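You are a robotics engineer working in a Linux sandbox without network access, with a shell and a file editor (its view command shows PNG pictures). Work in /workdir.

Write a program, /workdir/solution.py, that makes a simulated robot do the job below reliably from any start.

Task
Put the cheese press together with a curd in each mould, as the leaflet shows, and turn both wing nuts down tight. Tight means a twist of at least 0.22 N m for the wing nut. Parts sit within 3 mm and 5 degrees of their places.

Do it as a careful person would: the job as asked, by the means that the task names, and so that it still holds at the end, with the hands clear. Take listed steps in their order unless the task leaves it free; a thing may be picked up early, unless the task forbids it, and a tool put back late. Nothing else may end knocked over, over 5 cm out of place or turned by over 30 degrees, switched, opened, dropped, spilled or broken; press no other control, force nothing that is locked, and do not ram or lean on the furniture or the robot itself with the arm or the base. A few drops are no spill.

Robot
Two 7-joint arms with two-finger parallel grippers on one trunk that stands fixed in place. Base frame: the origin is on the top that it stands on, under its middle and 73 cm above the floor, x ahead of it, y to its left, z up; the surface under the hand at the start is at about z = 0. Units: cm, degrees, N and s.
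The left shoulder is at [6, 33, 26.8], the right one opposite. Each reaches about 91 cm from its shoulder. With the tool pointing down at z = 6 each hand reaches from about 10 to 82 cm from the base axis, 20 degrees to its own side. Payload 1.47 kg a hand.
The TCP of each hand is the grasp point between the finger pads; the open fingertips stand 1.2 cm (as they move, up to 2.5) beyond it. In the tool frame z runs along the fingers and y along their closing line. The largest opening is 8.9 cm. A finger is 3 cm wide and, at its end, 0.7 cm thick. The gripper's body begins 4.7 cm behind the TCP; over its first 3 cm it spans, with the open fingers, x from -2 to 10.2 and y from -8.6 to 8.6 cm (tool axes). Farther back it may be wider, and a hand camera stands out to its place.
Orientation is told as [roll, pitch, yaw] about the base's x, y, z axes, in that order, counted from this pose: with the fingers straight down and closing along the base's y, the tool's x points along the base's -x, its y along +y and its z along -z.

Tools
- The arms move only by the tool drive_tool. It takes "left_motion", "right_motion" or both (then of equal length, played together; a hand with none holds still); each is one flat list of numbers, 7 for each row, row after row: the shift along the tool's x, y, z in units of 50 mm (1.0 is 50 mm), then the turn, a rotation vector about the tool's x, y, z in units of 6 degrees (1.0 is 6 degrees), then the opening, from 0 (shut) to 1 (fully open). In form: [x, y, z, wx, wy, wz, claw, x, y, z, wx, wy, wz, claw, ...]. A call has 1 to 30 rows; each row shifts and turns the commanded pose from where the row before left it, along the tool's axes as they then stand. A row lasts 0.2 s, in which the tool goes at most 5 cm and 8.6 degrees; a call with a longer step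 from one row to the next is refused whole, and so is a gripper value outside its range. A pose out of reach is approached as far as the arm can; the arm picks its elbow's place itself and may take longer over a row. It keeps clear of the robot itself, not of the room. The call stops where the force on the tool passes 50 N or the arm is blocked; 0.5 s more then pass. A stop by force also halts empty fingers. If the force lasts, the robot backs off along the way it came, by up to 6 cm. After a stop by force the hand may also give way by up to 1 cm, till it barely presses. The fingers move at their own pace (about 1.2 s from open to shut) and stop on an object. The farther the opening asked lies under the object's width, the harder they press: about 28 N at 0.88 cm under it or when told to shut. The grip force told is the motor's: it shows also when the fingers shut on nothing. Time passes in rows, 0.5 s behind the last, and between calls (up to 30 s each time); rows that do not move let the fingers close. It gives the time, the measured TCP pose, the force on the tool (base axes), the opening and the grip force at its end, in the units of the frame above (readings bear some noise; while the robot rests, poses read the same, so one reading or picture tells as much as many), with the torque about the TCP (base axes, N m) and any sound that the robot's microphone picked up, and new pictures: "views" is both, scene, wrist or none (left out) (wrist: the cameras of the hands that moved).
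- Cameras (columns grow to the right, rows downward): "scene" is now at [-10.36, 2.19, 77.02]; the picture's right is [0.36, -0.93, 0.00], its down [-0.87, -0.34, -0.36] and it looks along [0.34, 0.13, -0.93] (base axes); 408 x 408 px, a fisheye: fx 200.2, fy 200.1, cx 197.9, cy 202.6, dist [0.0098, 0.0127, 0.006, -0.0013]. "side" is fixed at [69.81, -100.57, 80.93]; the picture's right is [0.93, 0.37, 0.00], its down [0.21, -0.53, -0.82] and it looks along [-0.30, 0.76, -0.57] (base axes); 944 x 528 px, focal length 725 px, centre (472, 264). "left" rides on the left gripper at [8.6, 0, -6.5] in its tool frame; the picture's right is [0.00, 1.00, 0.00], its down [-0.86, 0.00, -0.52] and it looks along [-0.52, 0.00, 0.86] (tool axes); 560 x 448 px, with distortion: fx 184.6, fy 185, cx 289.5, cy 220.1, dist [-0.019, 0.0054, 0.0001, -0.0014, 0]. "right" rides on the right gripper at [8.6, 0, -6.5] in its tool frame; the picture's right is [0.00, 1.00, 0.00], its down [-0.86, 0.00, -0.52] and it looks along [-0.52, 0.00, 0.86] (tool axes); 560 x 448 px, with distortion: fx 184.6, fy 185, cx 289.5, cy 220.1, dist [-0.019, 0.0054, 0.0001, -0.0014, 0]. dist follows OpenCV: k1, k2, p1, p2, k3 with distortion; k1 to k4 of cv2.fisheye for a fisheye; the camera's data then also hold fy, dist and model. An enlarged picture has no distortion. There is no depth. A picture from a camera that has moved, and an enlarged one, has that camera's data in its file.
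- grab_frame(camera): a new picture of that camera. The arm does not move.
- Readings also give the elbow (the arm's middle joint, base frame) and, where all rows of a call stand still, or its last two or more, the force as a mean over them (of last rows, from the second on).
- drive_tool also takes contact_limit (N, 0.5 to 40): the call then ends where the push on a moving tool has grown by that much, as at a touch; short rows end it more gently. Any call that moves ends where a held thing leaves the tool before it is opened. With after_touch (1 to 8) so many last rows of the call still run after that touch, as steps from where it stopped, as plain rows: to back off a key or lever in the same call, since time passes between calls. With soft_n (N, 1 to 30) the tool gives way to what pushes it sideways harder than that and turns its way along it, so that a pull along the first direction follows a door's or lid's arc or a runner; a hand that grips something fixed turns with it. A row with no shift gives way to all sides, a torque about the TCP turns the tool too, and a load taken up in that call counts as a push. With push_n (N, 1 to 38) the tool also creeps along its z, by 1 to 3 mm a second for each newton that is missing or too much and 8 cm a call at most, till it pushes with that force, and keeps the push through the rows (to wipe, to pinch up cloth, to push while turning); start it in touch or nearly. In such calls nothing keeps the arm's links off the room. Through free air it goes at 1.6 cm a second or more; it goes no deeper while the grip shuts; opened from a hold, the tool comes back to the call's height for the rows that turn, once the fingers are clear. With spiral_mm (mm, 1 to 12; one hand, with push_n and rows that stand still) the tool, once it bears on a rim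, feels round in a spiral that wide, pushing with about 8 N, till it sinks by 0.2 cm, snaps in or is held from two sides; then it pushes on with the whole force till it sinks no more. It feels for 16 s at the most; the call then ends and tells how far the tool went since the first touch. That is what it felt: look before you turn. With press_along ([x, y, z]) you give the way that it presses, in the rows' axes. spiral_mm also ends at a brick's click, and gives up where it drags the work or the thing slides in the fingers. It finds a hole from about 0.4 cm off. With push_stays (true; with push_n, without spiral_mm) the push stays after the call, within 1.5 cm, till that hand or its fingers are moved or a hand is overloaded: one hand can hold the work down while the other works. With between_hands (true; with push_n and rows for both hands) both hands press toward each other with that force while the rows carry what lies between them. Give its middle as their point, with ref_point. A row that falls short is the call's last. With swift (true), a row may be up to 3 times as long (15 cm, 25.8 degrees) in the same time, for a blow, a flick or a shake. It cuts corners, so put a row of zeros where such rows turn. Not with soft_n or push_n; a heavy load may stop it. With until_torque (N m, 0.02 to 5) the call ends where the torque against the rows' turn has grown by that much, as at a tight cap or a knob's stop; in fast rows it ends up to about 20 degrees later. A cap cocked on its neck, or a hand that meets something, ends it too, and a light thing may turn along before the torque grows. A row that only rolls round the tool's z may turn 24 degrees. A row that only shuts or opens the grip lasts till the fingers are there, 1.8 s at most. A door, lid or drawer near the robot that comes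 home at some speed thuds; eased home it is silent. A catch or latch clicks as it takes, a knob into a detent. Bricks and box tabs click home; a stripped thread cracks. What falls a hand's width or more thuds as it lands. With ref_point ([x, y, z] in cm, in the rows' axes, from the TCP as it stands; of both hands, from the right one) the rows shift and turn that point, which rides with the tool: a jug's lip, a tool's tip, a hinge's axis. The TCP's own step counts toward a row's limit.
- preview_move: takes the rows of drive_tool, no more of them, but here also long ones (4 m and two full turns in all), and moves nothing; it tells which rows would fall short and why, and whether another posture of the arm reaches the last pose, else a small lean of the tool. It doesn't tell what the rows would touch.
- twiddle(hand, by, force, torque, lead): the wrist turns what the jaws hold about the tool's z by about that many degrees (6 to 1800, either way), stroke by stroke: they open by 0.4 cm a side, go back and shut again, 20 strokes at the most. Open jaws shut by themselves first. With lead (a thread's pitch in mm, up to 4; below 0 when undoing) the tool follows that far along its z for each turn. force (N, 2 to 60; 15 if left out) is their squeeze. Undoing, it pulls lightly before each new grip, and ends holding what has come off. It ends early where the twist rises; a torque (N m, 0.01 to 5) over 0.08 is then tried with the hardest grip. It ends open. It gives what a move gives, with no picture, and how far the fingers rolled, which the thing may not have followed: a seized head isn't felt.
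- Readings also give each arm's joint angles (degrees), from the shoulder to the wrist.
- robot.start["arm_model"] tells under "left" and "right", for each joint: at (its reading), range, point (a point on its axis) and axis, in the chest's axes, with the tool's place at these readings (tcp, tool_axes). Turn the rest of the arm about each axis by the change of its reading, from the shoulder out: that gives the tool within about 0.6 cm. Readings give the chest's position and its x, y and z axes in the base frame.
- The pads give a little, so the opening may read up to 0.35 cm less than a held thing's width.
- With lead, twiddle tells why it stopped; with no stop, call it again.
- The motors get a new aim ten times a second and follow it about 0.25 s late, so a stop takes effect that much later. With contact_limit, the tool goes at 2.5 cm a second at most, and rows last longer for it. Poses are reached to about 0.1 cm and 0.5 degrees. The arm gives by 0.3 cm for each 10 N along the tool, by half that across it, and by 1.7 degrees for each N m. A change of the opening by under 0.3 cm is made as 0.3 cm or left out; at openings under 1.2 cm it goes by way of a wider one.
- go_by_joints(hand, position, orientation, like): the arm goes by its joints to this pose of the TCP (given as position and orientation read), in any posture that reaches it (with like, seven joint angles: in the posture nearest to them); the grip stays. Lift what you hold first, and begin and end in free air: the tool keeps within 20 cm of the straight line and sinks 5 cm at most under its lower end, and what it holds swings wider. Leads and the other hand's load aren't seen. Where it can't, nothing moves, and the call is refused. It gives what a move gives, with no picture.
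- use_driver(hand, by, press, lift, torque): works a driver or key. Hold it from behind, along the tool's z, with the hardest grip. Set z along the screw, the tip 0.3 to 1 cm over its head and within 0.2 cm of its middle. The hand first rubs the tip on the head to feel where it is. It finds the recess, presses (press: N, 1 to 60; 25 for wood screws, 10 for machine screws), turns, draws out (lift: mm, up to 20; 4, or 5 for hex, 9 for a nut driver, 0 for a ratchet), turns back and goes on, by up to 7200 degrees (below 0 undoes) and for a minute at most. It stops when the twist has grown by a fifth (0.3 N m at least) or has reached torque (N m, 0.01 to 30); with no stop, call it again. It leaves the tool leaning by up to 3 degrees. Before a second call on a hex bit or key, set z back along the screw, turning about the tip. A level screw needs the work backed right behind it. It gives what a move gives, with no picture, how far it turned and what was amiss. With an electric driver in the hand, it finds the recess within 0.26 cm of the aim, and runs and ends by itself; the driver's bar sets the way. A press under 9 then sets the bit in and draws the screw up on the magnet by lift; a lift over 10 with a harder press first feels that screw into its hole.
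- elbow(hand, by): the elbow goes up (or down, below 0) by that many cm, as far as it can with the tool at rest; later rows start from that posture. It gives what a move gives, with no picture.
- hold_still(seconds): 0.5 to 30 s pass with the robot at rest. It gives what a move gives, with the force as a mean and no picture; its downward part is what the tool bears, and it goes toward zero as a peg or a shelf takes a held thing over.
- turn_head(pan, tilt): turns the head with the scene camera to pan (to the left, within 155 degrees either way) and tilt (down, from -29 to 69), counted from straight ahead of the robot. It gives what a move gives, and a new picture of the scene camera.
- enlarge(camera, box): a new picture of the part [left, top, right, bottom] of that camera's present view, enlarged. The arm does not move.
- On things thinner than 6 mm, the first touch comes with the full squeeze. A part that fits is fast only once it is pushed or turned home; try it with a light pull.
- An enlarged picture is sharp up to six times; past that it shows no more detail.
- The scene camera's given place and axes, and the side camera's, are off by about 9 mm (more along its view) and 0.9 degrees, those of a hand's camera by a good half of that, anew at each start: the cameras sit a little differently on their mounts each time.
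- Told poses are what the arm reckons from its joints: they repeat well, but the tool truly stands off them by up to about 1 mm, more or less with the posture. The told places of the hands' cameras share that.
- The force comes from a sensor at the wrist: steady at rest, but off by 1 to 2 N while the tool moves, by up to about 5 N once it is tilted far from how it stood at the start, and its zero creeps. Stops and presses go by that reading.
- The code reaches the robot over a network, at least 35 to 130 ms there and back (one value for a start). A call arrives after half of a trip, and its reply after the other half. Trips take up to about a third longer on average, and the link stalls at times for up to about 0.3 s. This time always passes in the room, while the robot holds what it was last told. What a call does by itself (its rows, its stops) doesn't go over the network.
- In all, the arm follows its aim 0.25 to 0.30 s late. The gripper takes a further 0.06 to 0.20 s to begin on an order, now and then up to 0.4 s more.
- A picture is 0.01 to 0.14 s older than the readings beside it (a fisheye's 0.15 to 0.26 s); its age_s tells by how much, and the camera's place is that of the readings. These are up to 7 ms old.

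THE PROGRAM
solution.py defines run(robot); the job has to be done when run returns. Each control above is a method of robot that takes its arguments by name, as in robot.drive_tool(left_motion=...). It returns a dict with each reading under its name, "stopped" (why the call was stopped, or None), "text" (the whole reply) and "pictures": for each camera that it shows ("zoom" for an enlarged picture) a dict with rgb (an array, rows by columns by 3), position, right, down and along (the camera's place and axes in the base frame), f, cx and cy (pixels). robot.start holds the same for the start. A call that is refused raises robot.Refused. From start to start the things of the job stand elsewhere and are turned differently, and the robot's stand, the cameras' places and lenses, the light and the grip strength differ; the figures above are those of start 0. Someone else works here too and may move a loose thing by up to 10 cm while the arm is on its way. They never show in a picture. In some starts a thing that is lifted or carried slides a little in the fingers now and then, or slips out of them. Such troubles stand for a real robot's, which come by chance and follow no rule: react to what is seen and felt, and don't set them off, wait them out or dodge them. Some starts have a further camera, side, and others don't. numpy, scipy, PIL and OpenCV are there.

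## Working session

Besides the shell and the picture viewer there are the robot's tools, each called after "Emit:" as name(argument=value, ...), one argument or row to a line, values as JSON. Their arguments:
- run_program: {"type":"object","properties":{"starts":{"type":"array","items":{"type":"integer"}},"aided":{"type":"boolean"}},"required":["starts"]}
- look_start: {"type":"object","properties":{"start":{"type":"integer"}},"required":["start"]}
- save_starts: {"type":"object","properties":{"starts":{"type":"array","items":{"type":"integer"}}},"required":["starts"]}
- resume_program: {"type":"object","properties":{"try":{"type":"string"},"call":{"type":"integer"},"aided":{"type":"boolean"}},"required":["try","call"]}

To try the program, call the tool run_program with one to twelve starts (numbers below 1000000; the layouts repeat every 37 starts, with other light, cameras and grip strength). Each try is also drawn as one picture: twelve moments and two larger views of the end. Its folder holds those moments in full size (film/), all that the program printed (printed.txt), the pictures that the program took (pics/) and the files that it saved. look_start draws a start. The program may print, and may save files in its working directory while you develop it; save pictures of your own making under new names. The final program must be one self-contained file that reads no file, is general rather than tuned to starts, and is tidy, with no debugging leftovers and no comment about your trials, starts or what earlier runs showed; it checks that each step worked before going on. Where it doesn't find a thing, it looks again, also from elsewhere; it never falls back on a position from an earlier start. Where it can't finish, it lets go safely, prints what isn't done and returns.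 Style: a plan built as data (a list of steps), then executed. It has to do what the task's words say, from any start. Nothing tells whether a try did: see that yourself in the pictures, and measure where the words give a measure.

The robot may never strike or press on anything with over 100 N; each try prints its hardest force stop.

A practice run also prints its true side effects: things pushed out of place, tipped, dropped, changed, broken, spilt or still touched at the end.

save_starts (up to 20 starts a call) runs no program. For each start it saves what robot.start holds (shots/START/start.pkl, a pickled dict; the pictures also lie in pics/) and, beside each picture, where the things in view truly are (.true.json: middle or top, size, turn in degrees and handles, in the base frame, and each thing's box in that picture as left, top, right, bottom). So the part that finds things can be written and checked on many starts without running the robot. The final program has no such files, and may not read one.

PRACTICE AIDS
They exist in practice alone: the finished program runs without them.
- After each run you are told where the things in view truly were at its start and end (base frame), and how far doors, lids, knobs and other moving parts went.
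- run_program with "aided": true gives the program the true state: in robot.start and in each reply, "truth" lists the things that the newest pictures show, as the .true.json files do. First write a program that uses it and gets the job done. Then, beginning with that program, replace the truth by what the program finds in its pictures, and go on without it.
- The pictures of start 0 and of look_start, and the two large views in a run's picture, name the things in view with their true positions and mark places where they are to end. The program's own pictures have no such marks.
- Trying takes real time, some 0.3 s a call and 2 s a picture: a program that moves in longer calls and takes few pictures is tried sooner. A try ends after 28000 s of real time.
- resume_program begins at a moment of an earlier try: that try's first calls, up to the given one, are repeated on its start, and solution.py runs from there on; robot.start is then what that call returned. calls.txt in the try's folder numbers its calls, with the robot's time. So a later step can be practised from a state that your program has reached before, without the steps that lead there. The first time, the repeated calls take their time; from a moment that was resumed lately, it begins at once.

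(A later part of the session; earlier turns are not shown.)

```bash
cd /workdir; wc -l src/*.py; cat src/e_arm.py
```

```text
   192 src/a_geometry.py
   197 src/b_kit.py
   174 src/c_fit.py
   265 src/d_find.py
   202 src/e_arm.py
   340 src/f_grasp.py
   769 src/g_work.py
    27 src/h_plan.py
    24 src/i_run.py
  2190 total


# ---------------------------------------------------------------- arms

class Trouble(Exception):
    """Something did not go as planned; the step may be tried again."""


class Lost(Trouble):
    """A thing has to be looked for, first near the place where it was last known."""

    def __init__(self, message, thing):
        super().__init__(message)
        self.kind, self.place = thing.kind, thing.middle


class Link:
    """The robot, and its newest readings."""

    def __init__(self, robot):
        self.robot, self.reply = robot, robot.start

    def call(self, control, **arguments):
        try:
            self.reply = getattr(self.robot, control)(**arguments)
        except self.robot.Refused as refusal:
            raise Trouble(f"{control} was refused: {refusal}") from refusal
        return self.reply["stopped"]


class Arm:
    """One arm with its gripper and camera.

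    Its moves are laid out in coordinates of its own: distance and bearing from the shoulder, height,
    the tool's swing from the vertical (two numbers) and the wrist's twist.
    """

    TWIST_LIMIT = 155

    def __init__(self, link, name):
        self.link, self.name = link, name
        self.side = 1 if name == "left" else -1
        self.shoulder = np.array([6, 33 * self.side, 26.8])
        self.correction = np.eye(4)
        self.lens = link.robot.start["pictures"][name]
        self.bias = View(self.lens, self.correction, self.side).tool[:3, 3] - self.read("position")
        self.aim, self.claw = self.pose, FULL_OPENING
        self.rest = self.frame(np.array([32, 55 * self.side, 38, 0, 0, 35 * self.side]))

    def read(self, what):
        return np.array(self.link.reply[f"{self.name}_{what}"], float)

    @property
    def pose(self):
        axes = Rotation.from_euler("xyz", self.read("orientation"), degrees=True).as_matrix() @ DOWN
        return pose(self.read("position") + self.bias, axes)

    @property
    def twist(self):
        return self.coordinates(self.aim)[5]

    def coordinates(self, frame):
        away = frame[:2, 3] - self.shoulder[:2]
        tilt = swing(Z, -frame[:3, 2])
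        twist = wrap(heading(turn(-tilt) @ frame[:3, 0]) - heading(away))
        return np.array([np.hypot(*away), heading(away), frame[2, 3], tilt[0], tilt[1], twist])

    def frame(self, coordinates):
        distance, bearing, height, *tilt, twist = coordinates
        place = self.shoulder * [1, 1, 0] + turn(Z * bearing) @ X * distance + Z * height
        return pose(place, turn([*tilt, 0]) @ turn(Z * (bearing + twist + 180)) @ DOWN)

    def between(self, start, end, step, turn_step=8.0):
        """The poses that lead from one pose to another; a long way bends round the shoulder."""
        first, last = self.coordinates(start), self.coordinates(end)
        if abs(first[5]) > self.TWIST_LIMIT + 10:
            wrist = self.side * self.read("joint angles")[6]
            first[5] = wrist + wrap(first[5] - wrist)
        if abs(last[5]) > self.TWIST_LIMIT + 10:
            last[5] = first[5] + wrap(last[5] - first[5])
        straight = np.linalg.norm(end[:3, 3] - start[:3, 3]) < 12

        def sample(count):
            shares = np.arange(count + 1) / count
            frames = np.array([self.frame(first + share * (last - first)) for share in shares])
            if straight:
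                frames[:, :3, 3] = start[:3, 3] + np.outer(shares, end[:3, 3] - start[:3, 3])
            return frames

        shifts, turns = np.linalg.norm(differences(sample(10)).reshape(-1, 2, 3), axis=2).max(0)
        return list(sample(int(np.ceil(10.3 * max(shifts / step, turns / turn_step, 0.01))))[1:])

    def path(self, way, step, turn_step=8.0, pause=1):
        frames = [self.aim]
        for target in way:
            if not np.allclose(target, frames[-1], atol=1e-4):
                frames += [frames[-1]] * pause * (len(frames) > 1) + self.between(frames[-1], target, step, turn_step)
        return frames

    def rows(self, frames, claw):
        steps = differences(np.array(frames)) / [5, 5, 5, 6, 6, 6]
        return {f"{self.name}_motion": np.c_[steps, np.full(len(steps), claw / FULL_OPENING)].ravel().tolist()}

    def reconciled(self, aim):
        """Rows count from the commanded pose, which is not told. Reckoned from the rows alone, it would drift."""
        error = turn_vector(self.pose[:3, :3] @ aim[:3, :3].T)
        return pose(self.pose[:3, 3], turn(0.3 * error) @ aim[:3, :3])

    def follow(self, frames, **options):
        """Drives along poses that begin with the present aim. Returns whether a touch asked for ended it."""
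        for first in range(0, len(frames) - 1, 30):
            piece = frames[first:first + 31]
            stopped = self.link.call("drive_tool", **self.rows(piece, self.claw), **options)
            short = not alike(piece[-1], self.pose, 1.5, 6)
            self.aim = self.pose if stopped or short or "push_n" in options else self.reconciled(piece[-1])
            if stopped and options and "left the tool" not in stopped:
                return True
            if stopped or short and "push_n" not in options:
                raise Trouble(f"the {self.name} hand did not get there: {stopped or 'it fell short'}")
        return False

    def move(self, *way, step=4.5, **options):
        return self.follow(self.path(way, step), **options)

    def roll(self, angle, step=23.0, **options):
        """Turns about the tool's own axis, clockwise as seen from above. Returns whether a twist ended it."""
        shares = np.linspace(0, 1, 1 + int(np.ceil(abs(angle) / step)))
        return self.follow([self.aim @ spin(Z * angle * share) for share in shares], **options)

    def grip(self, opening):
        self.claw = min(max(opening, 0), FULL_OPENING)
        for _ in range(2):
            with contextlib.suppress(Trouble):
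                return self.follow([self.aim] * 2)

    def settle(self):
        """Waits for the fingers to come to rest: on a soft thing they work to and fro at first."""
        openings = []
        while len(openings) < 4 or np.ptp(openings[-4:]) > 0.13 and len(openings) < 14:
            self.link.call("hold_still", seconds=0.5)
            openings.append(self.read("opening"))

    def untangle(self):
        """Goes to rest by the joints, in the arm's natural posture."""
        angles = Rotation.from_matrix(self.rest[:3, :3] @ DOWN).as_euler("xyz", degrees=True)
        self.link.call("go_by_joints", hand=self.name, position=self.rest[:3, 3].tolist(), orientation=angles.tolist(),
                       like=[-55, -35, 0, 125, 0, 90, 35])
        self.aim = self.pose

    def may_reach(self, frame):
        """A quick test that rules out poses beyond this arm, and those that would stretch it straight."""
        along = frame[:3, 2]
        flange = frame[:3, 3] - 24.7 * along - self.shoulder
        outward = unit(flange * [1, 1, 0])
        wrist = flange - 7.6 * unit(outward - along * (outward @ along))
        if np.abs(frame - self.aim)[:2].max() < 1e-6:       # straight up from where the hand is
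            return np.linalg.norm(wrist) < 63.5
        distance, bearing, *_, twist = self.coordinates(frame)
        return (abs(twist) <= self.TWIST_LIMIT and np.hypot(*flange[:2]) > 17 and np.linalg.norm(wrist) < 62.5
                and distance > 8 and abs(bearing) < 125)

    def forearm(self, frame):
        """Points along the wrist and the forearm, and the room that they need, for the arm picks its elbow's place."""
        along = frame[:3, 2]
        flange = frame[:3, 3] - 24.7 * along
        inward = unit(self.shoulder + 10 * Z - flange)
        wrist = flange + 7.6 * unit(inward - along * (inward @ along))
        return wrist + np.outer((0, 7, 14, 21), inward), np.array([3.5, 3, 2.5, 2.5]) + 3.5 * np.hypot(*along[:2])

    def reaches(self, *way):
        if not all(map(self.may_reach, way)):
            return False
        for coarseness in (1, 2, 4, 8):
            frames = self.path(way, 8 * coarseness, 20 * coarseness, pause=0)
            if len(frames) <= 31:
                break
        if len(frames) < 2:
            return True
        try:
            return "fall short" not in self.link.robot.preview_move(**self.rows(frames, self.claw))["text"]
        except self.link.robot.Refused:
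            return False

    def viewpoint(self, target, bearing, down, distance, above=15):
        """The tool pose that has the camera look at a target, which then shows above the picture's middle."""
        axes = turn(Z * bearing) @ turn(Y * (down - 58.9 - above)) @ DOWN
        eye = target - distance * turn(Z * bearing) @ turn(Y * down) @ X
        return pose(eye - axes @ CAMERA[:3, 3], axes)

    def picture(self, points):
        """An enlarged picture that takes in these points, as far as the camera does, once the arm has come to rest."""
        self.link.call("hold_still", seconds=0.5)
        local = carry(inverse(self.pose @ CAMERA @ self.correction), points)
        pixels = local[:, :2] / np.maximum(local[:, 2:], 0.5) * self.lens["f"] + [self.lens["cx"], self.lens["cy"]]
        limit = np.array(self.lens["rgb"].shape[1::-1])
        low, high = np.clip(pixels.min(0), 0, limit), np.clip(pixels.max(0), 0, limit)
        half = limit * np.clip(((high - low) / limit).max() / 2, 1 / 12, 0.49)
        middle = np.clip((low + high) / 2, half, limit - half)
        reply = self.link.robot.enlarge(camera=self.name, box=np.r_[middle - half, middle + half].tolist())
        view = View(reply["pictures"]["zoom"], self.correction, self.side)
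        view.hand = [(hand_model(round(float(self.read("opening")), 1))[0], view.tool, 0.12)]
        return view
```

```bash
cd /workdir; cat src/g_work.py | sed -n 1,420p
```

```text
# ---------------------------------------------------------------- the work

@dataclass(frozen=True)
class Survey:
    """Look over the table for the base and the parts."""
    name: str


@dataclass(frozen=True)
class Place:
    """Put a part on another one. x and z are its seat in that one's frame; it first meets something entry above."""
    name: str
    kind: Kind
    onto: str
    x: float
    z: float
    entry: float


@dataclass(frozen=True)
class RunDown:
    """Turn a wing nut down its rod until it is close above its washer."""
    name: str
    nut: str


@dataclass(frozen=True)
class Tighten:
    """Turn the wing nuts until each takes a twist (N m)."""
    name: str
    nuts: tuple
    twist: float


def levelled(frame, height):
    return pose((*frame[:2, 3], height), turn(Z * heading(frame[:3, 0])))


def sits(step, seat, frame):
    """Whether a part in this pose is down in its seat."""
    offset = np.abs(carry(inverse(seat), frame[:3, 3])[:2]).max()
    askew = 0 if step.kind.round or step.kind is NUT else abs(wrap(2 * heading(seat[:3, :3].T @ frame[:3, 0])) / 2)
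    corners = step.kind.shape.corners
    height = (carry(frame, corners) - carry(seat, corners))[:, 2].max()
    return offset < min(0.9, 0.75 * step.entry) and height < min(0.55, 0.6 * step.entry) and max(lean(frame), askew) < 7


class Worker:
    def __init__(self, robot, plan):
        self.link, self.plan = Link(robot), plan
        self.arms = [Arm(self.link, name) for name in ("left", "right")]
        self.bench = None
        self.built = {}         # the name of each step that is done, and its part
        self.held = None
        self.failed = []        # (arm, tool pose) of the grasps that the hand did not get to

    def undone(self):
        return [step for step in self.plan if step.name not in self.built]

    def perform(self, step):
        {Survey: self.get_bearings, Place: self.place, RunDown: self.run_down, Tighten: self.tighten}[type(step)](step)

    # ------------------------------------------------------------ getting about

    def travel(self, arm, end):
        """Goes up, across at the lowest height that clears everything, and down."""
        other = self.arms[arm is self.arms[0]]
        if end is not arm.rest:
            self.park(other)
        _, points, room = hand_model(round(arm.claw, 1))
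        obstacles = [Thing(IDLE_HAND, pose(other.aim[:3, 3])), *self.bench.besides()]
        if self.held:
            shape = self.held.thing.kind.shape
            load = carry(self.held.hold, np.r_[shape.corners, shape.points])
            points, room = np.r_[points, load], np.r_[room, np.full(len(load), 0.3)]
            obstacles.remove(self.held.thing)
        far = np.linalg.norm(end[:2, 3] - arm.aim[:2, 3]) > 12
        height = min(arm.aim[2, 3], end[2, 3])
        while height < 48:
            up, over = (raised(frame, max(0, height - frame[2, 3])) for frame in (arm.aim, end))
            across = [up, *arm.between(up, over, 3, 10)]
            swept = np.array([carry(frame, points) for frame in across])
            if ((not far or swept[..., 2].min() > 9) and self.bench.gap(swept, room, obstacles) > 1.5
                    and self.bench.arm_clears(arm, *across)):
                if arm.reaches(up, over, end):
                    arm.move(up, over, end)
                    return
                height += 6
            height += 2
        raise Trouble(f"the {arm.name} hand has no free way")

    def park(self, arm):
        if np.linalg.norm(arm.aim[:3, 3] - arm.rest[:3, 3]) > 3:
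            arm.claw = FULL_OPENING
            try:
                self.travel(arm, arm.rest)
            except Trouble:
                arm.untangle()
            if abs(arm.read("joint angles")[2]) > 35:
                arm.untangle()

    # ------------------------------------------------------------ looking

    def look_round(self, arm, target, twists, distance=42):
        """Pictures of a place from several sides."""
        views, arm.claw = [], FULL_OPENING
        for number, twist in enumerate(twists):
            bearing = heading(target - arm.shoulder) + 180 + twist * arm.side
            for down in (52, 62, 72, 85)[2 * (number % 2):]:
                station = arm.viewpoint(target, bearing, down, distance)
                try:
                    if arm.may_reach(station):
                        self.travel(arm, station)
                        views.append(arm.picture(carry(station @ CAMERA, [(-0.76, -1, 1), (0.76, 0.18, 1)])))
                        break
                except Trouble:
                    continue
        return views

    def find_the_mat(self):
        for arm in self.arms:
            arm.untangle()
        views = []
        for arm, x, y in [(arm, x, y) for x, y in ((35, 15), (25, 45), (45, 0)) for arm in self.arms]:
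            station = arm.viewpoint(np.array([x, y * arm.side, 0]), 180, 85, 55, above=20)
            if arm.reaches(station):
                arm.move(station)
                views.append(arm.picture(carry(station @ CAMERA, [(-1.5, -1.2, 1), (1.5, 0.2, 1)])))
                mat = find_mat(views)
                if mat is not None and arm is self.arms[0]:
                    return mat
                arm.move(arm.rest)
                if mat is not None:
                    return mat
        raise Trouble("the mat is not to be seen")

    def survey(self):
        """Looks over the whole table: each arm at its own end of the mat and at the middle."""
        views = []
        for arm in self.arms:
            middle = self.bench.mat.pose[:3, 3] + [-2, 0, 2]
            end = middle + self.bench.mat.pose[:3, 0] * 29 * arm.side
            views += self.look_round(arm, end, (-140, -70, 0, 70, 140))
            views += self.look_round(arm, middle, (140, 50, -50, -140))
        return views

    def get_bearings(self, step):
        """Finds the mat, the base and the parts, and learns how the cameras sit."""
        self.built, fingers = {}, {}
        for arm in self.arms:
            arm.move(raised(arm.aim, max(0, 34 - arm.aim[2, 3])))
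            arm.grip(FULL_OPENING)
            fingers[arm] = find_fingers(self.close_look(arm, (FINGER_ENDS, arm.aim)))
        self.bench = bench = Bench(self.find_the_mat())
        bench.things = [Thing(Kind("unknown", Shape([slab(50, 25, 20)])), bench.mat.pose)]
        views = self.survey()
        bench.things = []
        own = {arm: [view for view in views if view.side == arm.side] for arm in self.arms}
        for arm in self.arms:
            arm.correction = calibrate(own[arm], fingers[arm])
            for view in own[arm]:
                view.correct(arm.correction)
        self.update(views, bench.mat.pose[:3, 3], (22, 22), (BASE,))
        if not bench.things:
            raise Trouble("the base is not to be seen")
        base = self.built["base"] = bench.things[0]
        base.placed = True
        self.check_base(views)
        # Each arm reckons its height a little wrongly. The base, flat on the mat, shows by how much.
        for arm in self.arms:
            seen = fit_edges(BASE.shape, base.pose, own[arm], play=(1, 1, 1, 0.05, 0.05, 2)).pose
            note("level", arm.name, seen[:3, 3], arm.correction[:3, 3])  # dev
            error = np.clip(seen[2, 3] - MAT_TOP, -0.6, 0.6)
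            arm.correction = inverse(CAMERA) @ pose(Z * error) @ CAMERA @ arm.correction
            for view in own[arm]:
                view.correct(arm.correction)
        base.pose = fit_edges(BASE.shape, levelled(base.pose, MAT_TOP), views, play=(1, 1, 0.001, 0.001, 0.001, 2)).pose
        bench.mat.pose[:] = fit_edges(MAT.shape, bench.mat.pose, views, as_obstacles([base]),
                                      play=(2, 2, 0.001, 0.001, 0.001, 2), reach=2).pose
        for _ in range(2):      # the parts that are found first no longer confuse the search for the rest
            self.update(views, bench.mat.pose[:3, 3] - 4 * X, (30, 57))
        self.built[step.name] = base

    def update(self, views, middle, half, kinds=PARTS, top=10):
        """Checks the things in a region against new pictures, and searches it for the missing ones."""
        bench = self.bench
        if self.built:
            self.check_base(views)
        cover = max((thing.pose[2, 3] for thing in bench.things if thing.placed and thing.kind.long), default=0)
        for thing in [thing for thing in bench.things if not thing.placed or thing.pose[2, 3] > cover - 0.2]:
            in_region = (np.abs(thing.middle - middle)[:2] < half).all()
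            if thing.kind is not BASE and in_region and in_sight(views, thing.middle):
                fit = examine(thing.kind, thing.pose, views, bench.besides(thing), reach=0.4)
                note("  recheck", thing.kind.name, thing.placed, fit.support, fit.colour, fit.count)  # dev
                if fit.count > 40 and (fit.close_trust < 0.3 if thing.placed else fit.trust < 0.45):
                    self.forget(thing)
                elif fit.trust > 0.5 and not thing.placed:
                    thing.pose = tidy(thing.kind, fit.pose, bench.mat)
        for step in self.open_seats():
            if bench.missing(step.kind):
                fit = examine(step.kind, self.seat(step), views, bench.besides(),
                              play=(0.4, 0.4, 0.1, 1, 1, 3), reach=0.8)
                note("  seat", step.name, fit.support, fit.colour, fit.count)  # dev
                if fit.count > 30 and fit.close_trust > 0.62:
                    bench.things.append(Thing(step.kind, fit.pose))
        kinds = [kind for kind in kinds if bench.missing(kind)]
        if kinds and views:
            hull = Hull(views, [*(middle[:2] - half), 0.2], [*(middle[:2] + half), top],
                        {kind.colour for kind in kinds}, bench.besides())
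            for kind in kinds:
                bench.things += detect(kind, bench.missing(kind), hull, views, bench.mat, bench.besides())
        for step in self.open_seats():
            for thing in bench.loose(step.kind):
                if step.name not in self.built and sits(step, self.seat(step), thing.pose):
                    self.count_in(step, thing)
        note("things", [(t.kind.name, t.middle.round(1).tolist(), round(lean(t.pose))) for t in bench.things if not t.placed])  # dev

    def check_base(self, views):
        """Corrects the base's pose, in case it was pushed. If it is gone while still bare, the work begins anew."""
        base = self.built["base"]
        if not in_sight(views, base.middle):
            return
        bare = sum(thing.placed for thing in self.bench.things) == 1
        guesses = [base.pose, *slid(BASE, base.pose) * bare]
        fit = best_fit(BASE, guesses, views, self.bench.besides(base), play=(1, 1, 0.05, 0.01, 0.01, 5), reach=1.2)
        note("  base", differences(np.array([base.pose, fit.pose]))[0], fit.support, fit.count)  # dev
        if fit.count > 150 and fit.support > 0.55:
            self.follow_part(base, fit.pose)
        elif fit.count > 150 and fit.support < 0.4 and bare:
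            self.built = {}
            raise Trouble("the base is no longer where it was")

    def open_seats(self):
        """The steps whose places stand ready; a part that fell may have come to rest in one."""
        return [step for step in self.undone() if isinstance(step, Place) and step.onto in self.built]

    def count_in(self, step, thing):
        height = self.seat(step)[2, 3]
        thing.pose = levelled(thing.pose, min(height, thing.pose[2, 3]) if thing.kind is NUT else height)
        thing.placed, self.built[step.name] = True, thing

    def forget(self, thing):
        self.bench.things = [other for other in self.bench.things if other is not thing]
        self.built = {name: other for name, other in self.built.items() if other is not thing}

    def search(self, place, kind):
        """Looks for a missing thing: round a place, then all over, then where it may have rolled."""
        mat = self.bench.mat.pose
        self.look_over(place)
        if self.bench.missing(kind):
            self.update(self.survey(), mat[:3, 3] - 4 * X, (38, 64), top=14)
        outskirts = [*carry(mat, [(x, y, 0) for x in (-52, 52) for y in (-14, 14)]), (8, 16, 0), (8, -16, 0)]
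        for spot in sorted(outskirts, key=lambda spot: np.linalg.norm(place - spot)):
            if self.bench.missing(kind):
                self.look_over(spot)

    def look_over(self, place):
        target = np.array([*place[:2], 3])
        self.update(self.look_round(nearest(self.arms, target), target, (-130, -45, 45, 130)), target, (24, 24), top=24)

    def close_look(self, arm, *things, margin=1.5):
        """A picture of some (shape, pose) pairs."""
        corners = np.vstack([carry(frame, shape.corners) for shape, frame in things])
        return arm.picture(np.vstack([corners + margin * axis for axis in (X, Y, -X, -Y)]))

    def refit(self, thing, view, other_guesses, **options):
        fit = best_fit(thing.kind, [thing.pose, *other_guesses], [view], self.bench.besides(thing), **options)
        note("refit", thing.kind.name, differences(np.array([thing.pose, fit.pose]))[0], fit.support, fit.colour, fit.count)  # dev
        SHOW(view, thing.kind, fit.pose, "placed" if thing.placed else "loose")  # dev
        return fit

    def inspect(self, arm, thing):
        """Measures a loose thing from close by."""
        sway = 0.01 if lean(thing.pose) < 0.01 else 9
        view = self.close_look(arm, (thing.kind.shape, thing.pose))
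        fit = self.refit(thing, view, slid(thing.kind, thing.pose), play=(0.5, 0.5, 0.05, sway, sway, 5))
        if fit.close_trust < 0.5:
            self.forget(thing)
            raise Lost(f"the {thing.kind.name} is no longer where it was", thing)
        thing.pose = tidy(thing.kind, fit.pose, self.bench.mat)

    # ------------------------------------------------------------ taking and putting

    def choose(self, things, goal):
        """The best grasp for any of these things that an arm can carry through, or None."""
        streams, refused = [grasps(self.bench, self.arms, thing, goal) for thing in things], []
        for grasp in heapq.merge(*streams, key=lambda grasp: grasp.cost):
            arm, take, put = grasp.arm, grasp.tool, goal.pose @ grasp.put @ inverse(grasp.hold)
            if (any(one is arm and alike(tool, take, 1.5, 25) for one, tool in self.failed)
                    or any(one is arm and alike(first, take, 1, 10) and alike(last, put, 1, 10)
                           for one, first, last in refused)):
                continue
            self.park(self.arms[arm is self.arms[0]])
            if arm.reaches(backed(take, STANDOFF), take, raised(take, 12), raised(put, goal.rise), put):
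                note("grasp", arm.name, grasp.thing.kind.name, grasp.cost, arm.coordinates(take), arm.coordinates(put), grasp.hold[:3, 3], grasp.opening, grasp.drop)  # dev
                return grasp
            refused.append((arm, take, put))
            if len(refused) == 14:
                break
        return None

    def take(self, grasp):
        arm, thing, width, planned = grasp.arm, grasp.thing, grasp.pinch.width, grasp.tool
        arm.claw = FULL_OPENING
        self.failed.append((arm, planned))
        self.travel(arm, backed(planned, STANDOFF))
        self.failed.pop()
        self.inspect(arm, thing)
        tool = grasp.tool
        gap = self.bench.hand_gap([raised(tool, 0.12)], grasp.opening, self.bench.besides(thing))
        if not alike(tool, planned, 0.7, 30) or gap < -0.1:
            raise Trouble(f"the {thing.kind.name} has shifted")
        arm.claw = grasp.opening
        arm.move(backed(tool, STANDOFF - 2), backed(tool, 6), step=0.8)
        touched = arm.move(tool, step=0.5, contact_limit=7)
        if touched: note("met", arm.aim[:3, 3] - tool[:3, 3], arm.read("force"), arm.read("moment"), self.link.reply["stopped"])  # dev
        if touched and alike(arm.aim, tool, 1.2, 5):
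            touched = arm.move(tool, step=0.1, contact_limit=4)
            note("crept", touched, arm.aim[:3, 3] - tool[:3, 3], arm.read("force"), arm.read("moment"))  # dev
        if touched and not alike(arm.aim, tool, 0.35, 5):
            self.failed.append((arm, tool))
            arm.move(backed(arm.aim, STANDOFF), step=2)
            raise Lost(f"the fingers met something beside the {thing.kind.name}", thing)
        if grasp.pinch.scoops:
            self.feel_for_surface(grasp)
        arm.grip(width - grasp.pinch.squeeze)
        if thing.kind.squeezed:
            arm.settle()
        note("gripped", touched, arm.read("opening"), arm.read("finger_force"), arm.read("force"), arm.read("moment"))  # dev
        if not self.holding(grasp):
            self.failed.append((arm, tool))
            arm.grip(grasp.opening)
            arm.move(backed(arm.aim, STANDOFF), step=2)
            raise Lost(f"the fingers missed the {thing.kind.name}", thing)
        rolled = inverse(unrolling(thing.pose, grasp.pinch.askew))
        self.held, grasp.hold, grasp.put, grasp.origin = grasp, grasp.hold @ rolled, grasp.put @ rolled, arm.aim
        arm.move(raised(arm.aim, 1.5), step=0.6)
        if MAST.shape.distance(carry(raised(thing.pose, 8), thing.kind.shape.points)).min() < 1.5:
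            arm.move(pose(3 * X) @ arm.aim, step=1)     # out from under the mast's head
        arm.move(raised(arm.aim, 4), step=2)
        self.check_hold(self.close_look(arm, (thing.kind.shape, arm.pose @ grasp.hold)), just_taken=True)

    def feel_for_surface(self, grasp):
        """Sets the open hand so that its fingertips, which reach out as they close, will end on the surface."""
        arm, tool = grasp.arm, grasp.tool
        reach = fingertip(grasp.pinch.width) - fingertip(grasp.opening)
        touched = arm.move(raised(tool, -reach - 0.5), step=0.1, contact_limit=2.5)
        note("surface", touched, (arm.pose - tool)[2, 3] + reach, arm.read("force"))  # dev
        arm.move(raised(arm.aim, reach) if touched else tool)
        grasp.hold = inverse(arm.aim) @ tool @ grasp.hold

    def holding(self, grasp):
        """Whether the fingers press on something of the right width."""
        opening, pinch = grasp.arm.read("opening"), grasp.pinch
        return max(0.12, pinch.width - 0.95) < opening < pinch.width + 0.5 and grasp.arm.read("finger_force") > 1

    def check_hold(self, view, just_taken=False):
        """Measures how the part sits between the fingers now.

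        A part that is held off its middle sags, but levels again as it lands: so its sag is not counted.
        """
        grasp = self.held
        kind, tool = grasp.thing.kind, view.tool
        kind = replace(kind, shape=kind.squeezed or kind.shape)
        pinch = pose(carry(grasp.hold, grasp.pinch.middle))
        sag = 5 * np.sign(carry(grasp.hold, kind.shape.middle)[1] - pinch[1, 3]) * (abs(grasp.pinch.middle[1]) > 1)
        slips = [(0, 0), (0.4, 0), (0, 10), (0, -10), (0.9, 0), (0.4, 22), (0.4, -22), (0, 40), (0, -40)]
        guesses = [tool @ pose(Z * slide) @ pinch @ spin((droop, angle, 0)) @ inverse(pinch) @ grasp.hold
                   for slide, angle in slips for droop in sorted({0.6 * sag, 1.4 * sag})]
        guesses += slid(kind, guesses[0], least=2) * just_taken
        fit = best_fit(kind, guesses, [view], self.bench.besides(grasp.thing), reach=0.4,
                       axes=tool[:3, :3], pivot=grasp.pinch.middle, play=(0.2, 0.1, 0.08, 0.7 + abs(sag), 3, 1))
        slip = inverse(tool @ pinch) @ fit.pose @ inverse(grasp.hold) @ pinch
        note("hold", differences(np.array([np.eye(4), slip]))[0], fit.support, fit.colour, fit.count, grasp.arm.read("opening"), grasp.arm.read("finger_force"))  # dev
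        SHOW(view, kind, fit.pose, "held")  # dev
        if fit.close_trust < 0.45 or not self.holding(grasp):
            raise Trouble(f"the {kind.name} is not as it should be between the fingers")
        grasp.thing.pose = fit.pose
        slip[:3, :3] = turn(turn_vector(slip[:3, :3]) * [not sag, 1, 1])
        grasp.hold = pinch @ slip @ inverse(pinch) @ grasp.hold
        if np.linalg.norm(slip[:3, 3]) > 2:
            raise Trouble(f"the {kind.name} is held in the wrong place")

    def let_go(self, arm):
        """Opens the fingers and rises clear of the part."""
        grasp, self.held = self.held, None
        arm.grip(grasp.pinch.width + 2 * RELEASE_SLACK)
        finger_under_it = abs(arm.aim[2, 1]) > 0.15
        arm.move(backed(arm.aim, 3) if finger_under_it else raised(arm.aim, 3), step=1)
        arm.move(raised(arm.aim, 6), step=3)

    def lower(self, arm, end, entry, firm):
        """Goes straight down to a pose, slowly where the part enters and where it lands. Returns what is left."""
        height = arm.aim[2, 3] - end[2, 3]
        frames = [arm.aim]
        while height > -0.3 * firm + 1e-6:
            gentle = -0.5 < height - entry < 0.8 or height < 0.8
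            height = max(height - (0.18 if gentle else 0.5), -0.3 * firm)
            frames.append(raised(end, height))
        arm.follow(frames, contact_limit=3 if self.held.thing.kind.squeezed else 6)
        note("lower", bool(self.link.reply["stopped"]), arm.pose[2, 3] - end[2, 3], arm.read("force"), arm.read("moment"))  # dev
        return arm.pose[2, 3] - end[2, 3]

    def feel_in(self, arm):
        """Feels round in a spiral until the part sinks into its place."""
        self.link.call("drive_tool", **arm.rows([arm.aim] * 3, arm.claw), push_n=3, spiral_mm=4,
                       press_along=(-arm.aim[2, :3]).tolist())
        note("spiral", arm.pose[:3, 3] - arm.aim[:3, 3], self.link.reply["stopped"])  # dev
        arm.aim = arm.pose
        if not self.holding(self.held):
            raise Trouble(f"the {self.held.thing.kind.name} has slid out of the fingers")

    def draw_out(self, arm, height, hanging):
        """Lifts the held part again, unless it pulls harder than when it hung free. Returns whether it came."""
        start = arm.aim
        arm.move(raised(start, 0.3))
        jammed = arm.read("force")[2] < hanging - 4 or arm.move(raised(start, height), step=0.5, contact_limit=5)
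        note("drawn", jammed, hanging, arm.read("force"))  # dev
```

```bash
cd /workdir; cat src/g_work.py | sed -n 420,769p; cat src/h_plan.py src/i_run.py
```

```text
        note("drawn", jammed, hanging, arm.read("force"))  # dev
        if jammed:
            arm.move(raised(start, -0.1), step=0.3)
        return not jammed

    def seat(self, step):
        return self.built[step.onto].pose @ pose((step.x, 0, step.z))

    def measure_place(self, step, view, play):
        """Corrects the pose of what a part is to go onto, as this arm sees it from here. Returns how well it fits."""
        parent = self.built[step.onto]
        nearby = [pose(shift) @ parent.pose for shift in circle(0.5, 0, count=6)[1:]]
        fit = self.refit(parent, view, nearby, play=(play, play, 0.04, 0.01, 0.01, 0.3), reach=0.4)
        if fit.count > 40 and fit.support < 0.35:
            raise Lost(f"the place for {step.name} is not as it should be", parent)
        if fit.support > 0.55:
            self.follow_part(parent, fit.pose)
        return fit.support

    def follow_part(self, part, seen):
        """Takes note that a part of the press is seen in a new pose; what stands on it has moved with it."""
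        change, moved = levelled(seen, part.pose[2, 3]) @ inverse(part.pose), [part]
        for step in self.plan:
            if isinstance(step, Place) and step.name in self.built and self.built.get(step.onto) in moved:
                moved.append(self.built[step.name])
        for thing in moved:
            thing.pose = change @ thing.pose

    def sight(self, step, grasp):
        """Measures a part's place while the hand is empty, for the part will hide it; in doubt, the whole base."""
        arm = grasp.arm
        arm.claw = FULL_OPENING
        for in_doubt in (False, True):
            if in_doubt:
                self.check_base(self.look_round(arm, self.built["base"].middle, (-130, -45, 45, 130)))
            mouth = raised(self.seat(step), step.entry)
            try:
                self.travel(arm, raised(mouth @ grasp.put @ inverse(grasp.hold), 12 if step.x == 0 else 4))
            except Trouble:
                return
            view = self.close_look(arm, (step.kind.shape, raised(mouth, -2)), margin=3)
            if self.measure_place(step, view, 0.3) > 0.75:
                return

    def line_up(self, step):
        """Brings the held part over its place, measuring both in one picture. Returns the tool's pose there."""
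        grasp = self.held
        arm, shape = grasp.arm, step.kind.shape

        def tool():
            return self.seat(step) @ grasp.put @ inverse(grasp.hold)

        self.travel(arm, raised(tool(), step.entry + HOVER))
        for _ in range(3):
            mouth = raised(self.seat(step), step.entry - 2)
            view = self.close_look(arm, (shape, arm.pose @ grasp.hold), (shape, mouth), margin=2.5)
            self.check_hold(view)
            self.measure_place(step, view, 0.15)
            hover = raised(tool(), step.entry + HOVER)
            if alike(hover, view.tool, 0.3, 2):
                break
            arm.move(hover, step=0.5)
        arm.move(raised(tool(), step.entry + 1.2), step=0.8)
        return tool()

    def insert(self, step):
        """Lowers the held part into its place, and feels for the way in where it catches on the rim."""
        grasp = self.held
        arm, entry, firm = grasp.arm, step.entry - grasp.drop, grasp.drop == 0
        enough = 0.9 if entry < 0.8 else 0.5 if firm else 1.0
        for _ in range(3):
            end, hanging = raised(self.line_up(step), grasp.drop), arm.read("force")[2]
            for attempt in range(4):
                left = self.lower(arm, raised(arm.aim, (end - arm.aim)[2, 3]) if attempt else end, entry, firm)
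                if left < enough:
                    return
                if left > entry - 0.6 or attempt == 2:
                    # A bar that is worked about for long gets onto one rod alone, and jams there.
                    if step.kind.squeezed or attempt == 3 or attempt == 1 and step.kind in (GUIDE_BAR, PRESS_BAR):
                        break
                    self.feel_in(arm)
            if not self.draw_out(arm, max(0.3, entry + 2 - left), hanging):
                return      # it is jammed by the way it is held, and should drop in once it is let go
            if left < entry - 2:
                raise Lost(f"{step.name} has caught on something on its way down", self.built[step.onto])
        raise Trouble(f"{step.name} does not go into its place")

    def centre(self):
        """Slides a part that has play into line with the rods, for the stems have to meet the guide bar's holes."""
        arm, thing, base = self.held.arm, self.held.thing, self.built["base"]
        thing.pose = arm.pose @ self.held.hold
        view = self.close_look(arm, (BASE.shape, base.pose))
        fits = [self.refit(one, view, [], play=(0.3, 0.3, 0.1, 0.01, 0.01, 0.3), reach=0.4) for one in (base, thing)]
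        miss = min((carry(fits[0].pose, np.outer(MOULDS, X)) - fits[1].pose[:3, 3]) * [1, 1, 0], key=np.linalg.norm)
        note("centre", miss)  # dev
        if min(fit.support for fit in fits) > 0.55 and 0.08 < np.linalg.norm(miss) < 0.7:
            arm.move(raised(arm.aim, 0.15), pose(miss + 0.15 * Z) @ arm.aim, step=0.1, contact_limit=4)

    def shift(self, thing, goal):
        """Moves a thing to a goal on the mat, if a hand can."""
        grasp = self.choose([thing], goal)
        if grasp:
            self.take(grasp)
            self.put_down(goal.pose @ grasp.put)
            if lean(goal.pose @ grasp.put) > 10 and thing.kind is NUT:
                self.look_afresh(thing)
        return grasp is not None

    def nudge(self, thing, goal):
        """Slides a thing a little way, if a hand can, and looks how it then lies."""
        ways = sorted(slides(self.bench, self.arms, thing, goal), key=lambda way: way[0])
        for _, arm, start, end, drags in ways[:8]:
            arm.claw = 0
            if arm.reaches(raised(start, STANDOFF), start, end):
                note("nudge", arm.name, thing.middle, start[:3, 3], end[:3, 3], drags)  # dev
                self.travel(arm, raised(start, STANDOFF))
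                arm.move(raised(start, 4), step=2)
                if drags:
                    self.drag(arm, start, (end - start)[:3, 3])
                elif not arm.move(start, step=0.5, contact_limit=5):
                    arm.move(end, step=0.3, contact_limit=6)
                    arm.move(pose(0.6 * unit((start - end)[:3, 3])) @ arm.aim, step=0.5)
                arm.move(raised(arm.aim, STANDOFF), step=2)
                self.look_afresh(thing)
                return True
        return False

    def drag(self, arm, start, shift):
        """Sets the fingertips on a thing, and draws it along under a light press."""
        if (not arm.move(raised(start, 0.6), step=0.5, contact_limit=5)
                and arm.move(raised(start, -0.4), step=0.1, contact_limit=2.5)):
            arm.move(raised(arm.aim, -0.1))
            note("pressed", arm.aim[2, 3] - start[2, 3], arm.read("force"))  # dev
            arm.move(pose(shift) @ arm.aim, step=0.3, contact_limit=9)
            note("dragged", arm.aim[:3, 3] - start[:3, 3], arm.read("force"))  # dev

    def look_afresh(self, thing):
        self.forget(thing)
        self.search(thing.middle, thing.kind)

    def rearrange(self, things, goal):
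        """Makes one of these things easier to take, for no hand can bring any to a goal as it is."""
        spots = [(thing, spot) for thing in things
                 for spot in self.bench.free_spots(thing, (goal.pose[:3, 3] + 3 * thing.middle) / 4)]
        stands = ((thing, standing(thing.kind, spot)) for thing, spot in spots
                  if not thing.kind.long or can_move(self.bench, self.arms, thing, goal, thing, spot))
        moves = itertools.chain(stands, waypoints(self.bench, self.arms, spots),
                                clearings(self.bench, self.arms, things, goal))
        if any(self.shift(*move) for move in moves):
            return
        self.failed.clear()
        before = things[0]
        self.look_afresh(before)
        for thing in self.bench.loose(before.kind):
            unchanged = (np.linalg.norm(thing.middle - before.middle) < 0.6
                         and abs(lean(thing.pose) - lean(before.pose)) < 15)
            if unchanged and not self.nudge(thing, goal):
                raise Trouble(f"no hand can take the {thing.kind.name}")

    def put_down(self, spot):
        """Lowers what is in the hand onto the mat, until it or a finger touches."""
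        grasp = self.held
        arm, thing = grasp.arm, grasp.thing
        self.travel(arm, raised(spot @ inverse(grasp.hold), 4))
        with contextlib.suppress(Trouble):
            self.check_hold(self.close_look(arm, (thing.kind.shape, arm.pose @ grasp.hold)))
        end = spot @ inverse(grasp.hold)
        arm.move(raised(end, 3), step=1)
        with contextlib.suppress(Trouble):      # a small part may slide out of the fingers as it lands
            self.lower(arm, end, 0.6, True)
        thing.pose = spot if lean(spot) > 45 else levelled(spot, MAT_TOP)
        self.let_go(arm)

    def judge(self, thing, views):
        """The fit of a part in its seat, unless the pictures show it clearly better elsewhere."""
        others = self.bench.besides(thing)
        seated = examine(thing.kind, thing.pose, views, others, play=(0.25, 0.25, 0.03, 0.1, 0.1, 2), reach=0.4)
        free = max((examine(thing.kind, raised(thing.pose, height), views, others, play=(0.4, 0.4, 0.4, 4, 4, 3))
                    for height in (0, 0.3)), key=lambda fit: fit.support)
        for fit in seated, free: note("judge", thing.kind.name, differences(np.array([thing.pose, fit.pose]))[0], fit.support, fit.colour, fit.count)  # dev
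        SHOW(views[-1], thing.kind, seated.pose, "judged")  # dev
        return free if free.support > seated.support + 0.06 else seated

    def confirm(self, step, grasp):
        """Looks whether a part sits in its place, in doubt from two more sides, and if so counts the step as done."""
        arm, thing = grasp.arm, grasp.thing
        views = [self.close_look(arm, (step.kind.shape, thing.pose))]
        if self.built[step.onto].kind is MOULD:
            self.measure_place(step, views[0], 0.25)
        thing.pose = seat = self.seat(step) @ grasp.put
        fit = self.judge(thing, views)
        if fit.close_trust < 0.6 or not sits(step, seat, fit.pose):
            fit = self.judge(thing, views + self.look_round(arm, thing.middle, (-110, 110), 28))
        if fit.close_trust < 0.45:
            self.forget(thing)
            raise Lost(f"{step.name} is not to be seen in its place", thing)
        thing.pose = fit.pose
        if not sits(step, seat, thing.pose):
            raise Trouble(f"{step.name} does not sit in its place")
        self.count_in(step, thing)

    def place(self, step):
        """Puts a part in its place, or, if no hand can as yet, prepares for that."""
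        seat, things = self.seat(step), self.bench.loose(step.kind)
        if not things:
            raise Lost(f"no {step.kind.name} is to be seen", Thing(step.kind, seat))
        to_base = inverse(self.built["base"].pose)
        on_the_press = [thing for thing in things if (np.abs(carry(to_base, thing.middle)[:2]) < (16.5, 6.5)).all()]
        things = on_the_press or things
        goal = Goal(seat, step.entry + HOVER, step.kind.drop, 3 if step.kind is NUT else 62, final=True)
        grasp = self.choose(things, goal)
        if not grasp:
            self.rearrange(things, goal)
            return
        if step.onto == "base":
            self.sight(step, grasp)
        self.take(grasp)
        self.insert(step)
        if step.kind in (HOLDER, MOULD, PLUNGER):
            self.centre()
        grasp.thing.pose = self.seat(step) @ grasp.put
        self.let_go(grasp.arm)
        self.confirm(step, grasp)

    # ------------------------------------------------------------ turning the nuts

    def at_hub(self, arm, nut, twist=None):
        """The tool pose at a nut's hub: at some twist of the wrist, or so that the wings bear on the pads' edges."""
        height = MAT_TOP + NUT_SEAT + 0.55 + fingertip(HUB)
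        place = arm.coordinates(pose((*nut.pose[:2, 3], height), DOWN))
        place[5] = (heading(nut.pose[:3, 0]) - WING_LAG - place[1] + 60) % 180 - 60 if twist is None else twist
        return arm.frame(place)

    def watch(self, arm, nut):
        """Measures how a nut stands on its rod, from two opposite sides so that the camera's errors cancel."""
        places = []
        for twist in (-90, 90):
            arm.roll(arm.twist - twist)
            view = self.close_look(arm, (NUT.shape, nut.pose))
            guesses = [pose(place, nut.pose[:3, :3]) for place in places]
            guesses += [nut.pose @ spin(Z * angle) for angle in (15, -15, 30, -30, 45, -45, 60, -60, 75, -75, 90)]
            best = self.refit(nut, view, guesses, play=(0.3, 0.3, 0.15, 0.01, 0.01, 15))
            if best.close_trust < 0.45:
                arm.move(raised(arm.aim, 6), step=2)
                raise Lost("a wing nut is not to be seen on its rod", nut)
            places.append(best.pose[:3, 3])
            nut.pose = pose(nut.pose[:3, 3], turn(Z * heading(best.pose[:3, 0])))
        nut.pose[:3, 3] = np.mean(places, axis=0)

    def stroke(self, arm, nut, wanted):
        """Turns a nut by up to half a turn, or until it takes the wanted twist. Returns the angle and that twist."""
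        arm.move(self.at_hub(arm, nut), step=1)
        unloaded, start, felt = arm.read("moment")[2], arm.twist, 0.0
        arm.grip(0)
        log = [arm.twist, arm.read("opening"), arm.read("force")]  # dev
        try:
            if abs(arm.read("opening") - HUB) < 0.5:
                arm.move(raised(arm.aim, -0.1))
                resists = arm.roll(arm.twist + 90, 20, until_torque=0.12)
                while resists and felt < wanted and arm.twist > -90:
                    arm.roll(6)
                    felt = arm.read("moment")[2] - unloaded
                    log.append(f"{arm.twist:.0f}:{felt:.2f}")  # dev
                nut.pose = nut.pose @ spin(Z * (arm.twist - start))
            note("stroke", self.built["wing nut 2"] is nut, *log, arm.read("moment")[2])  # dev
        finally:
            arm.grip(ROUND_THE_WINGS)
        return start - arm.twist, felt

    def screw(self, nut, angle, wanted):
        """Turns a nut down by about an angle, or until it takes the wanted twist. Returns the twist that it took."""
        arm = nearest(self.arms, nut.middle)
        arm.claw = ROUND_THE_WINGS
        self.travel(arm, raised(self.at_hub(arm, nut, -90), 3))
        self.watch(arm, nut)
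        for _ in range(3 + angle // 150):
            turned, felt = self.stroke(arm, nut, wanted)
            self.watch(arm, nut)
            angle -= turned
            if angle < 90 or felt >= wanted:
                break
        arm.move(raised(arm.aim, 6), step=2)
        return felt

    def run_down(self, step):
        """Brings a nut close above its washer."""
        nut = self.built[step.nut]
        self.screw(nut, round((nut.pose[2, 3] - MAT_TOP - NUT_SEAT - 0.2) / LEAD * 360), 0.15)
        if nut.pose[2, 3] > MAT_TOP + NUT_SEAT + 0.55:
            raise Trouble(f"{step.nut} does not run down its rod")
        self.built[step.name] = nut

    def tighten(self, step):
        """Gives the nuts half a turn each in turn, so that the bar stays level, until both take the twist."""
        nuts = [self.built[name] for name in step.nuts]
        for _ in range(8):
            felt = [self.screw(nut, 180, step.twist) for nut in nuts]
            if min(felt) >= step.twist:
                break
        else:
            raise Trouble("the wing nuts do not get tight")
        if max(nut.pose[2, 3] for nut in nuts) > MAT_TOP + NUT_SEAT + 0.5:
            raise Trouble("a wing nut binds before it is down on its washer")
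        print("The wing nuts took {:.2f} and {:.2f} N m.".format(*felt))
        self.built[step.name] = nuts[0]

    # ------------------------------------------------------------ recovering

    def unload(self):
        """Sets what is in the hand down on a free spot, or else where it was taken."""
        grasp = self.held
        arm, thing = grasp.arm, grasp.thing
        for spot in self.bench.free_spots(thing, arm.aim[:3, 3]):
            ways = ways_to_put(self.bench, [arm], thing, grasp.pinch, inverse(grasp.hold), Goal(spot, drop=0.9))[arm]
            for _, put, _ in sorted(ways, key=lambda way: way[0])[:2]:
                with contextlib.suppress(Trouble):
                    return self.put_down(spot @ put)
                if not (self.held and self.holding(grasp)):
                    return
        with contextlib.suppress(Trouble):
            self.travel(arm, raised(grasp.origin, 5))
        if self.holding(grasp):
            arm.move(raised(arm.aim, -arm.aim[2, 3]), step=0.5, contact_limit=5)
            thing.pose = arm.pose @ grasp.hold
            self.let_go(arm)

    def recover(self, trouble):
        """Empties the hand, and looks again where things may have changed."""
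        self.link.call("hold_still", seconds=1.0)
        grasp = self.held
        if grasp and self.holding(grasp):
            self.unload()
        if self.held:
            grasp.thing.pose, self.held = grasp.arm.pose @ grasp.hold, None
            self.forget(grasp.thing)
            trouble = Lost(f"the {grasp.thing.kind.name} has fallen", grasp.thing)
            with contextlib.suppress(Trouble):
                grasp.arm.move(raised(grasp.arm.aim, 6), step=2)
        if isinstance(trouble, Lost):
            self.search(trouble.place, trouble.kind)

    def stand_down(self):
        """Lets go of anything that is still held, and takes both hands away."""
        with contextlib.suppress(Trouble):
            if self.held and self.holding(self.held):
                self.unload()
        self.held = None
        for arm in self.arms if self.bench else ():
            with contextlib.suppress(Trouble):
                self.park(arm)


# ---------------------------------------------------------------- the plan

TIGHT = 0.75    # N m: well over the 0.22 asked for, as a nut loses some twist while the other is turned
ATTEMPTS = 15   # at each step
SETBACKS = 20   # in all
REPEATS = 6     # of one and the same setback


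def on_rods(name, kind, x, z):
    return Place(name, kind, "base", x, z, ROD_TOP - z)


PLAN = [Survey("finding the parts"),
        Place("the pan", PAN, "base", 0, RECESS_FLOOR, BASE_TOP - RECESS_FLOOR),
        Place("the mould holder", HOLDER, "the pan", 0, FLOOR, 2 - FLOOR),
        *(Place(f"mould {n}", MOULD, "the mould holder", x, 0, 1.0) for n, x in enumerate(MOULDS, 1)),
        *(Place(f"curd {n}", CURD, f"mould {n}", 0, FLOOR, 6.5 - FLOOR) for n in (1, 2, 3)),
        *(Place(f"plunger {n}", PLUNGER, f"mould {n}", 0, FLOOR + 4.2, 2.3 - FLOOR) for n in (1, 2, 3)),
        *(on_rods(f"spacer {n}", SPACER, x, BASE_TOP) for n, x in enumerate(RODS, 1)),
        on_rods("the guide bar", GUIDE_BAR, 0, BASE_TOP + 8),
        on_rods("the press bar", PRESS_BAR, 0, STEMS_TOP),
        *(on_rods(f"washer {n}", WASHER, x, STEMS_TOP + 1.8) for n, x in enumerate(RODS, 1)),
        *(on_rods(f"wing nut {n}", NUT, x, ROD_TOP - PLAIN_TIP) for n, x in enumerate(RODS, 1)),
        *(RunDown(f"running down wing nut {n}", f"wing nut {n}") for n in (2, 1)),
        Tighten("tightening the wing nuts", ("wing nut 1", "wing nut 2"), TIGHT)]


def run(robot):
    worker, attempts, setbacks, trouble = Worker(robot, PLAN), collections.Counter(), [], None
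    while worker.undone():
        step = worker.undone()[0]
        if attempts[step] == ATTEMPTS or len(setbacks) == SETBACKS or REPEATS in map(setbacks.count, setbacks):
            break
        attempts[step] += 1
        try:
            if trouble:
                worker.recover(trouble)
                trouble = None
            if worker.undone()[:1] == [step]:
                worker.perform(step)
                dump(worker, f"{PLAN.index(step):02d}" if step.name in worker.built else f"r{_N[0]}")  # dev
        except Exception as error:
            trouble = error
            setbacks.append(f"At {step.name}: {error}")
            print(setbacks[-1])
            note("TROUBLE", error, "" if isinstance(error, Trouble) else traceback.format_exc()[-600:]); dump(worker, f"t{_N[0]}")  # dev
    worker.stand_down()
    left = ", ".join(step.name for step in worker.undone())
    print(f"Not done: {left}." if left else "The press is put together and both wing nuts are tight.")
```

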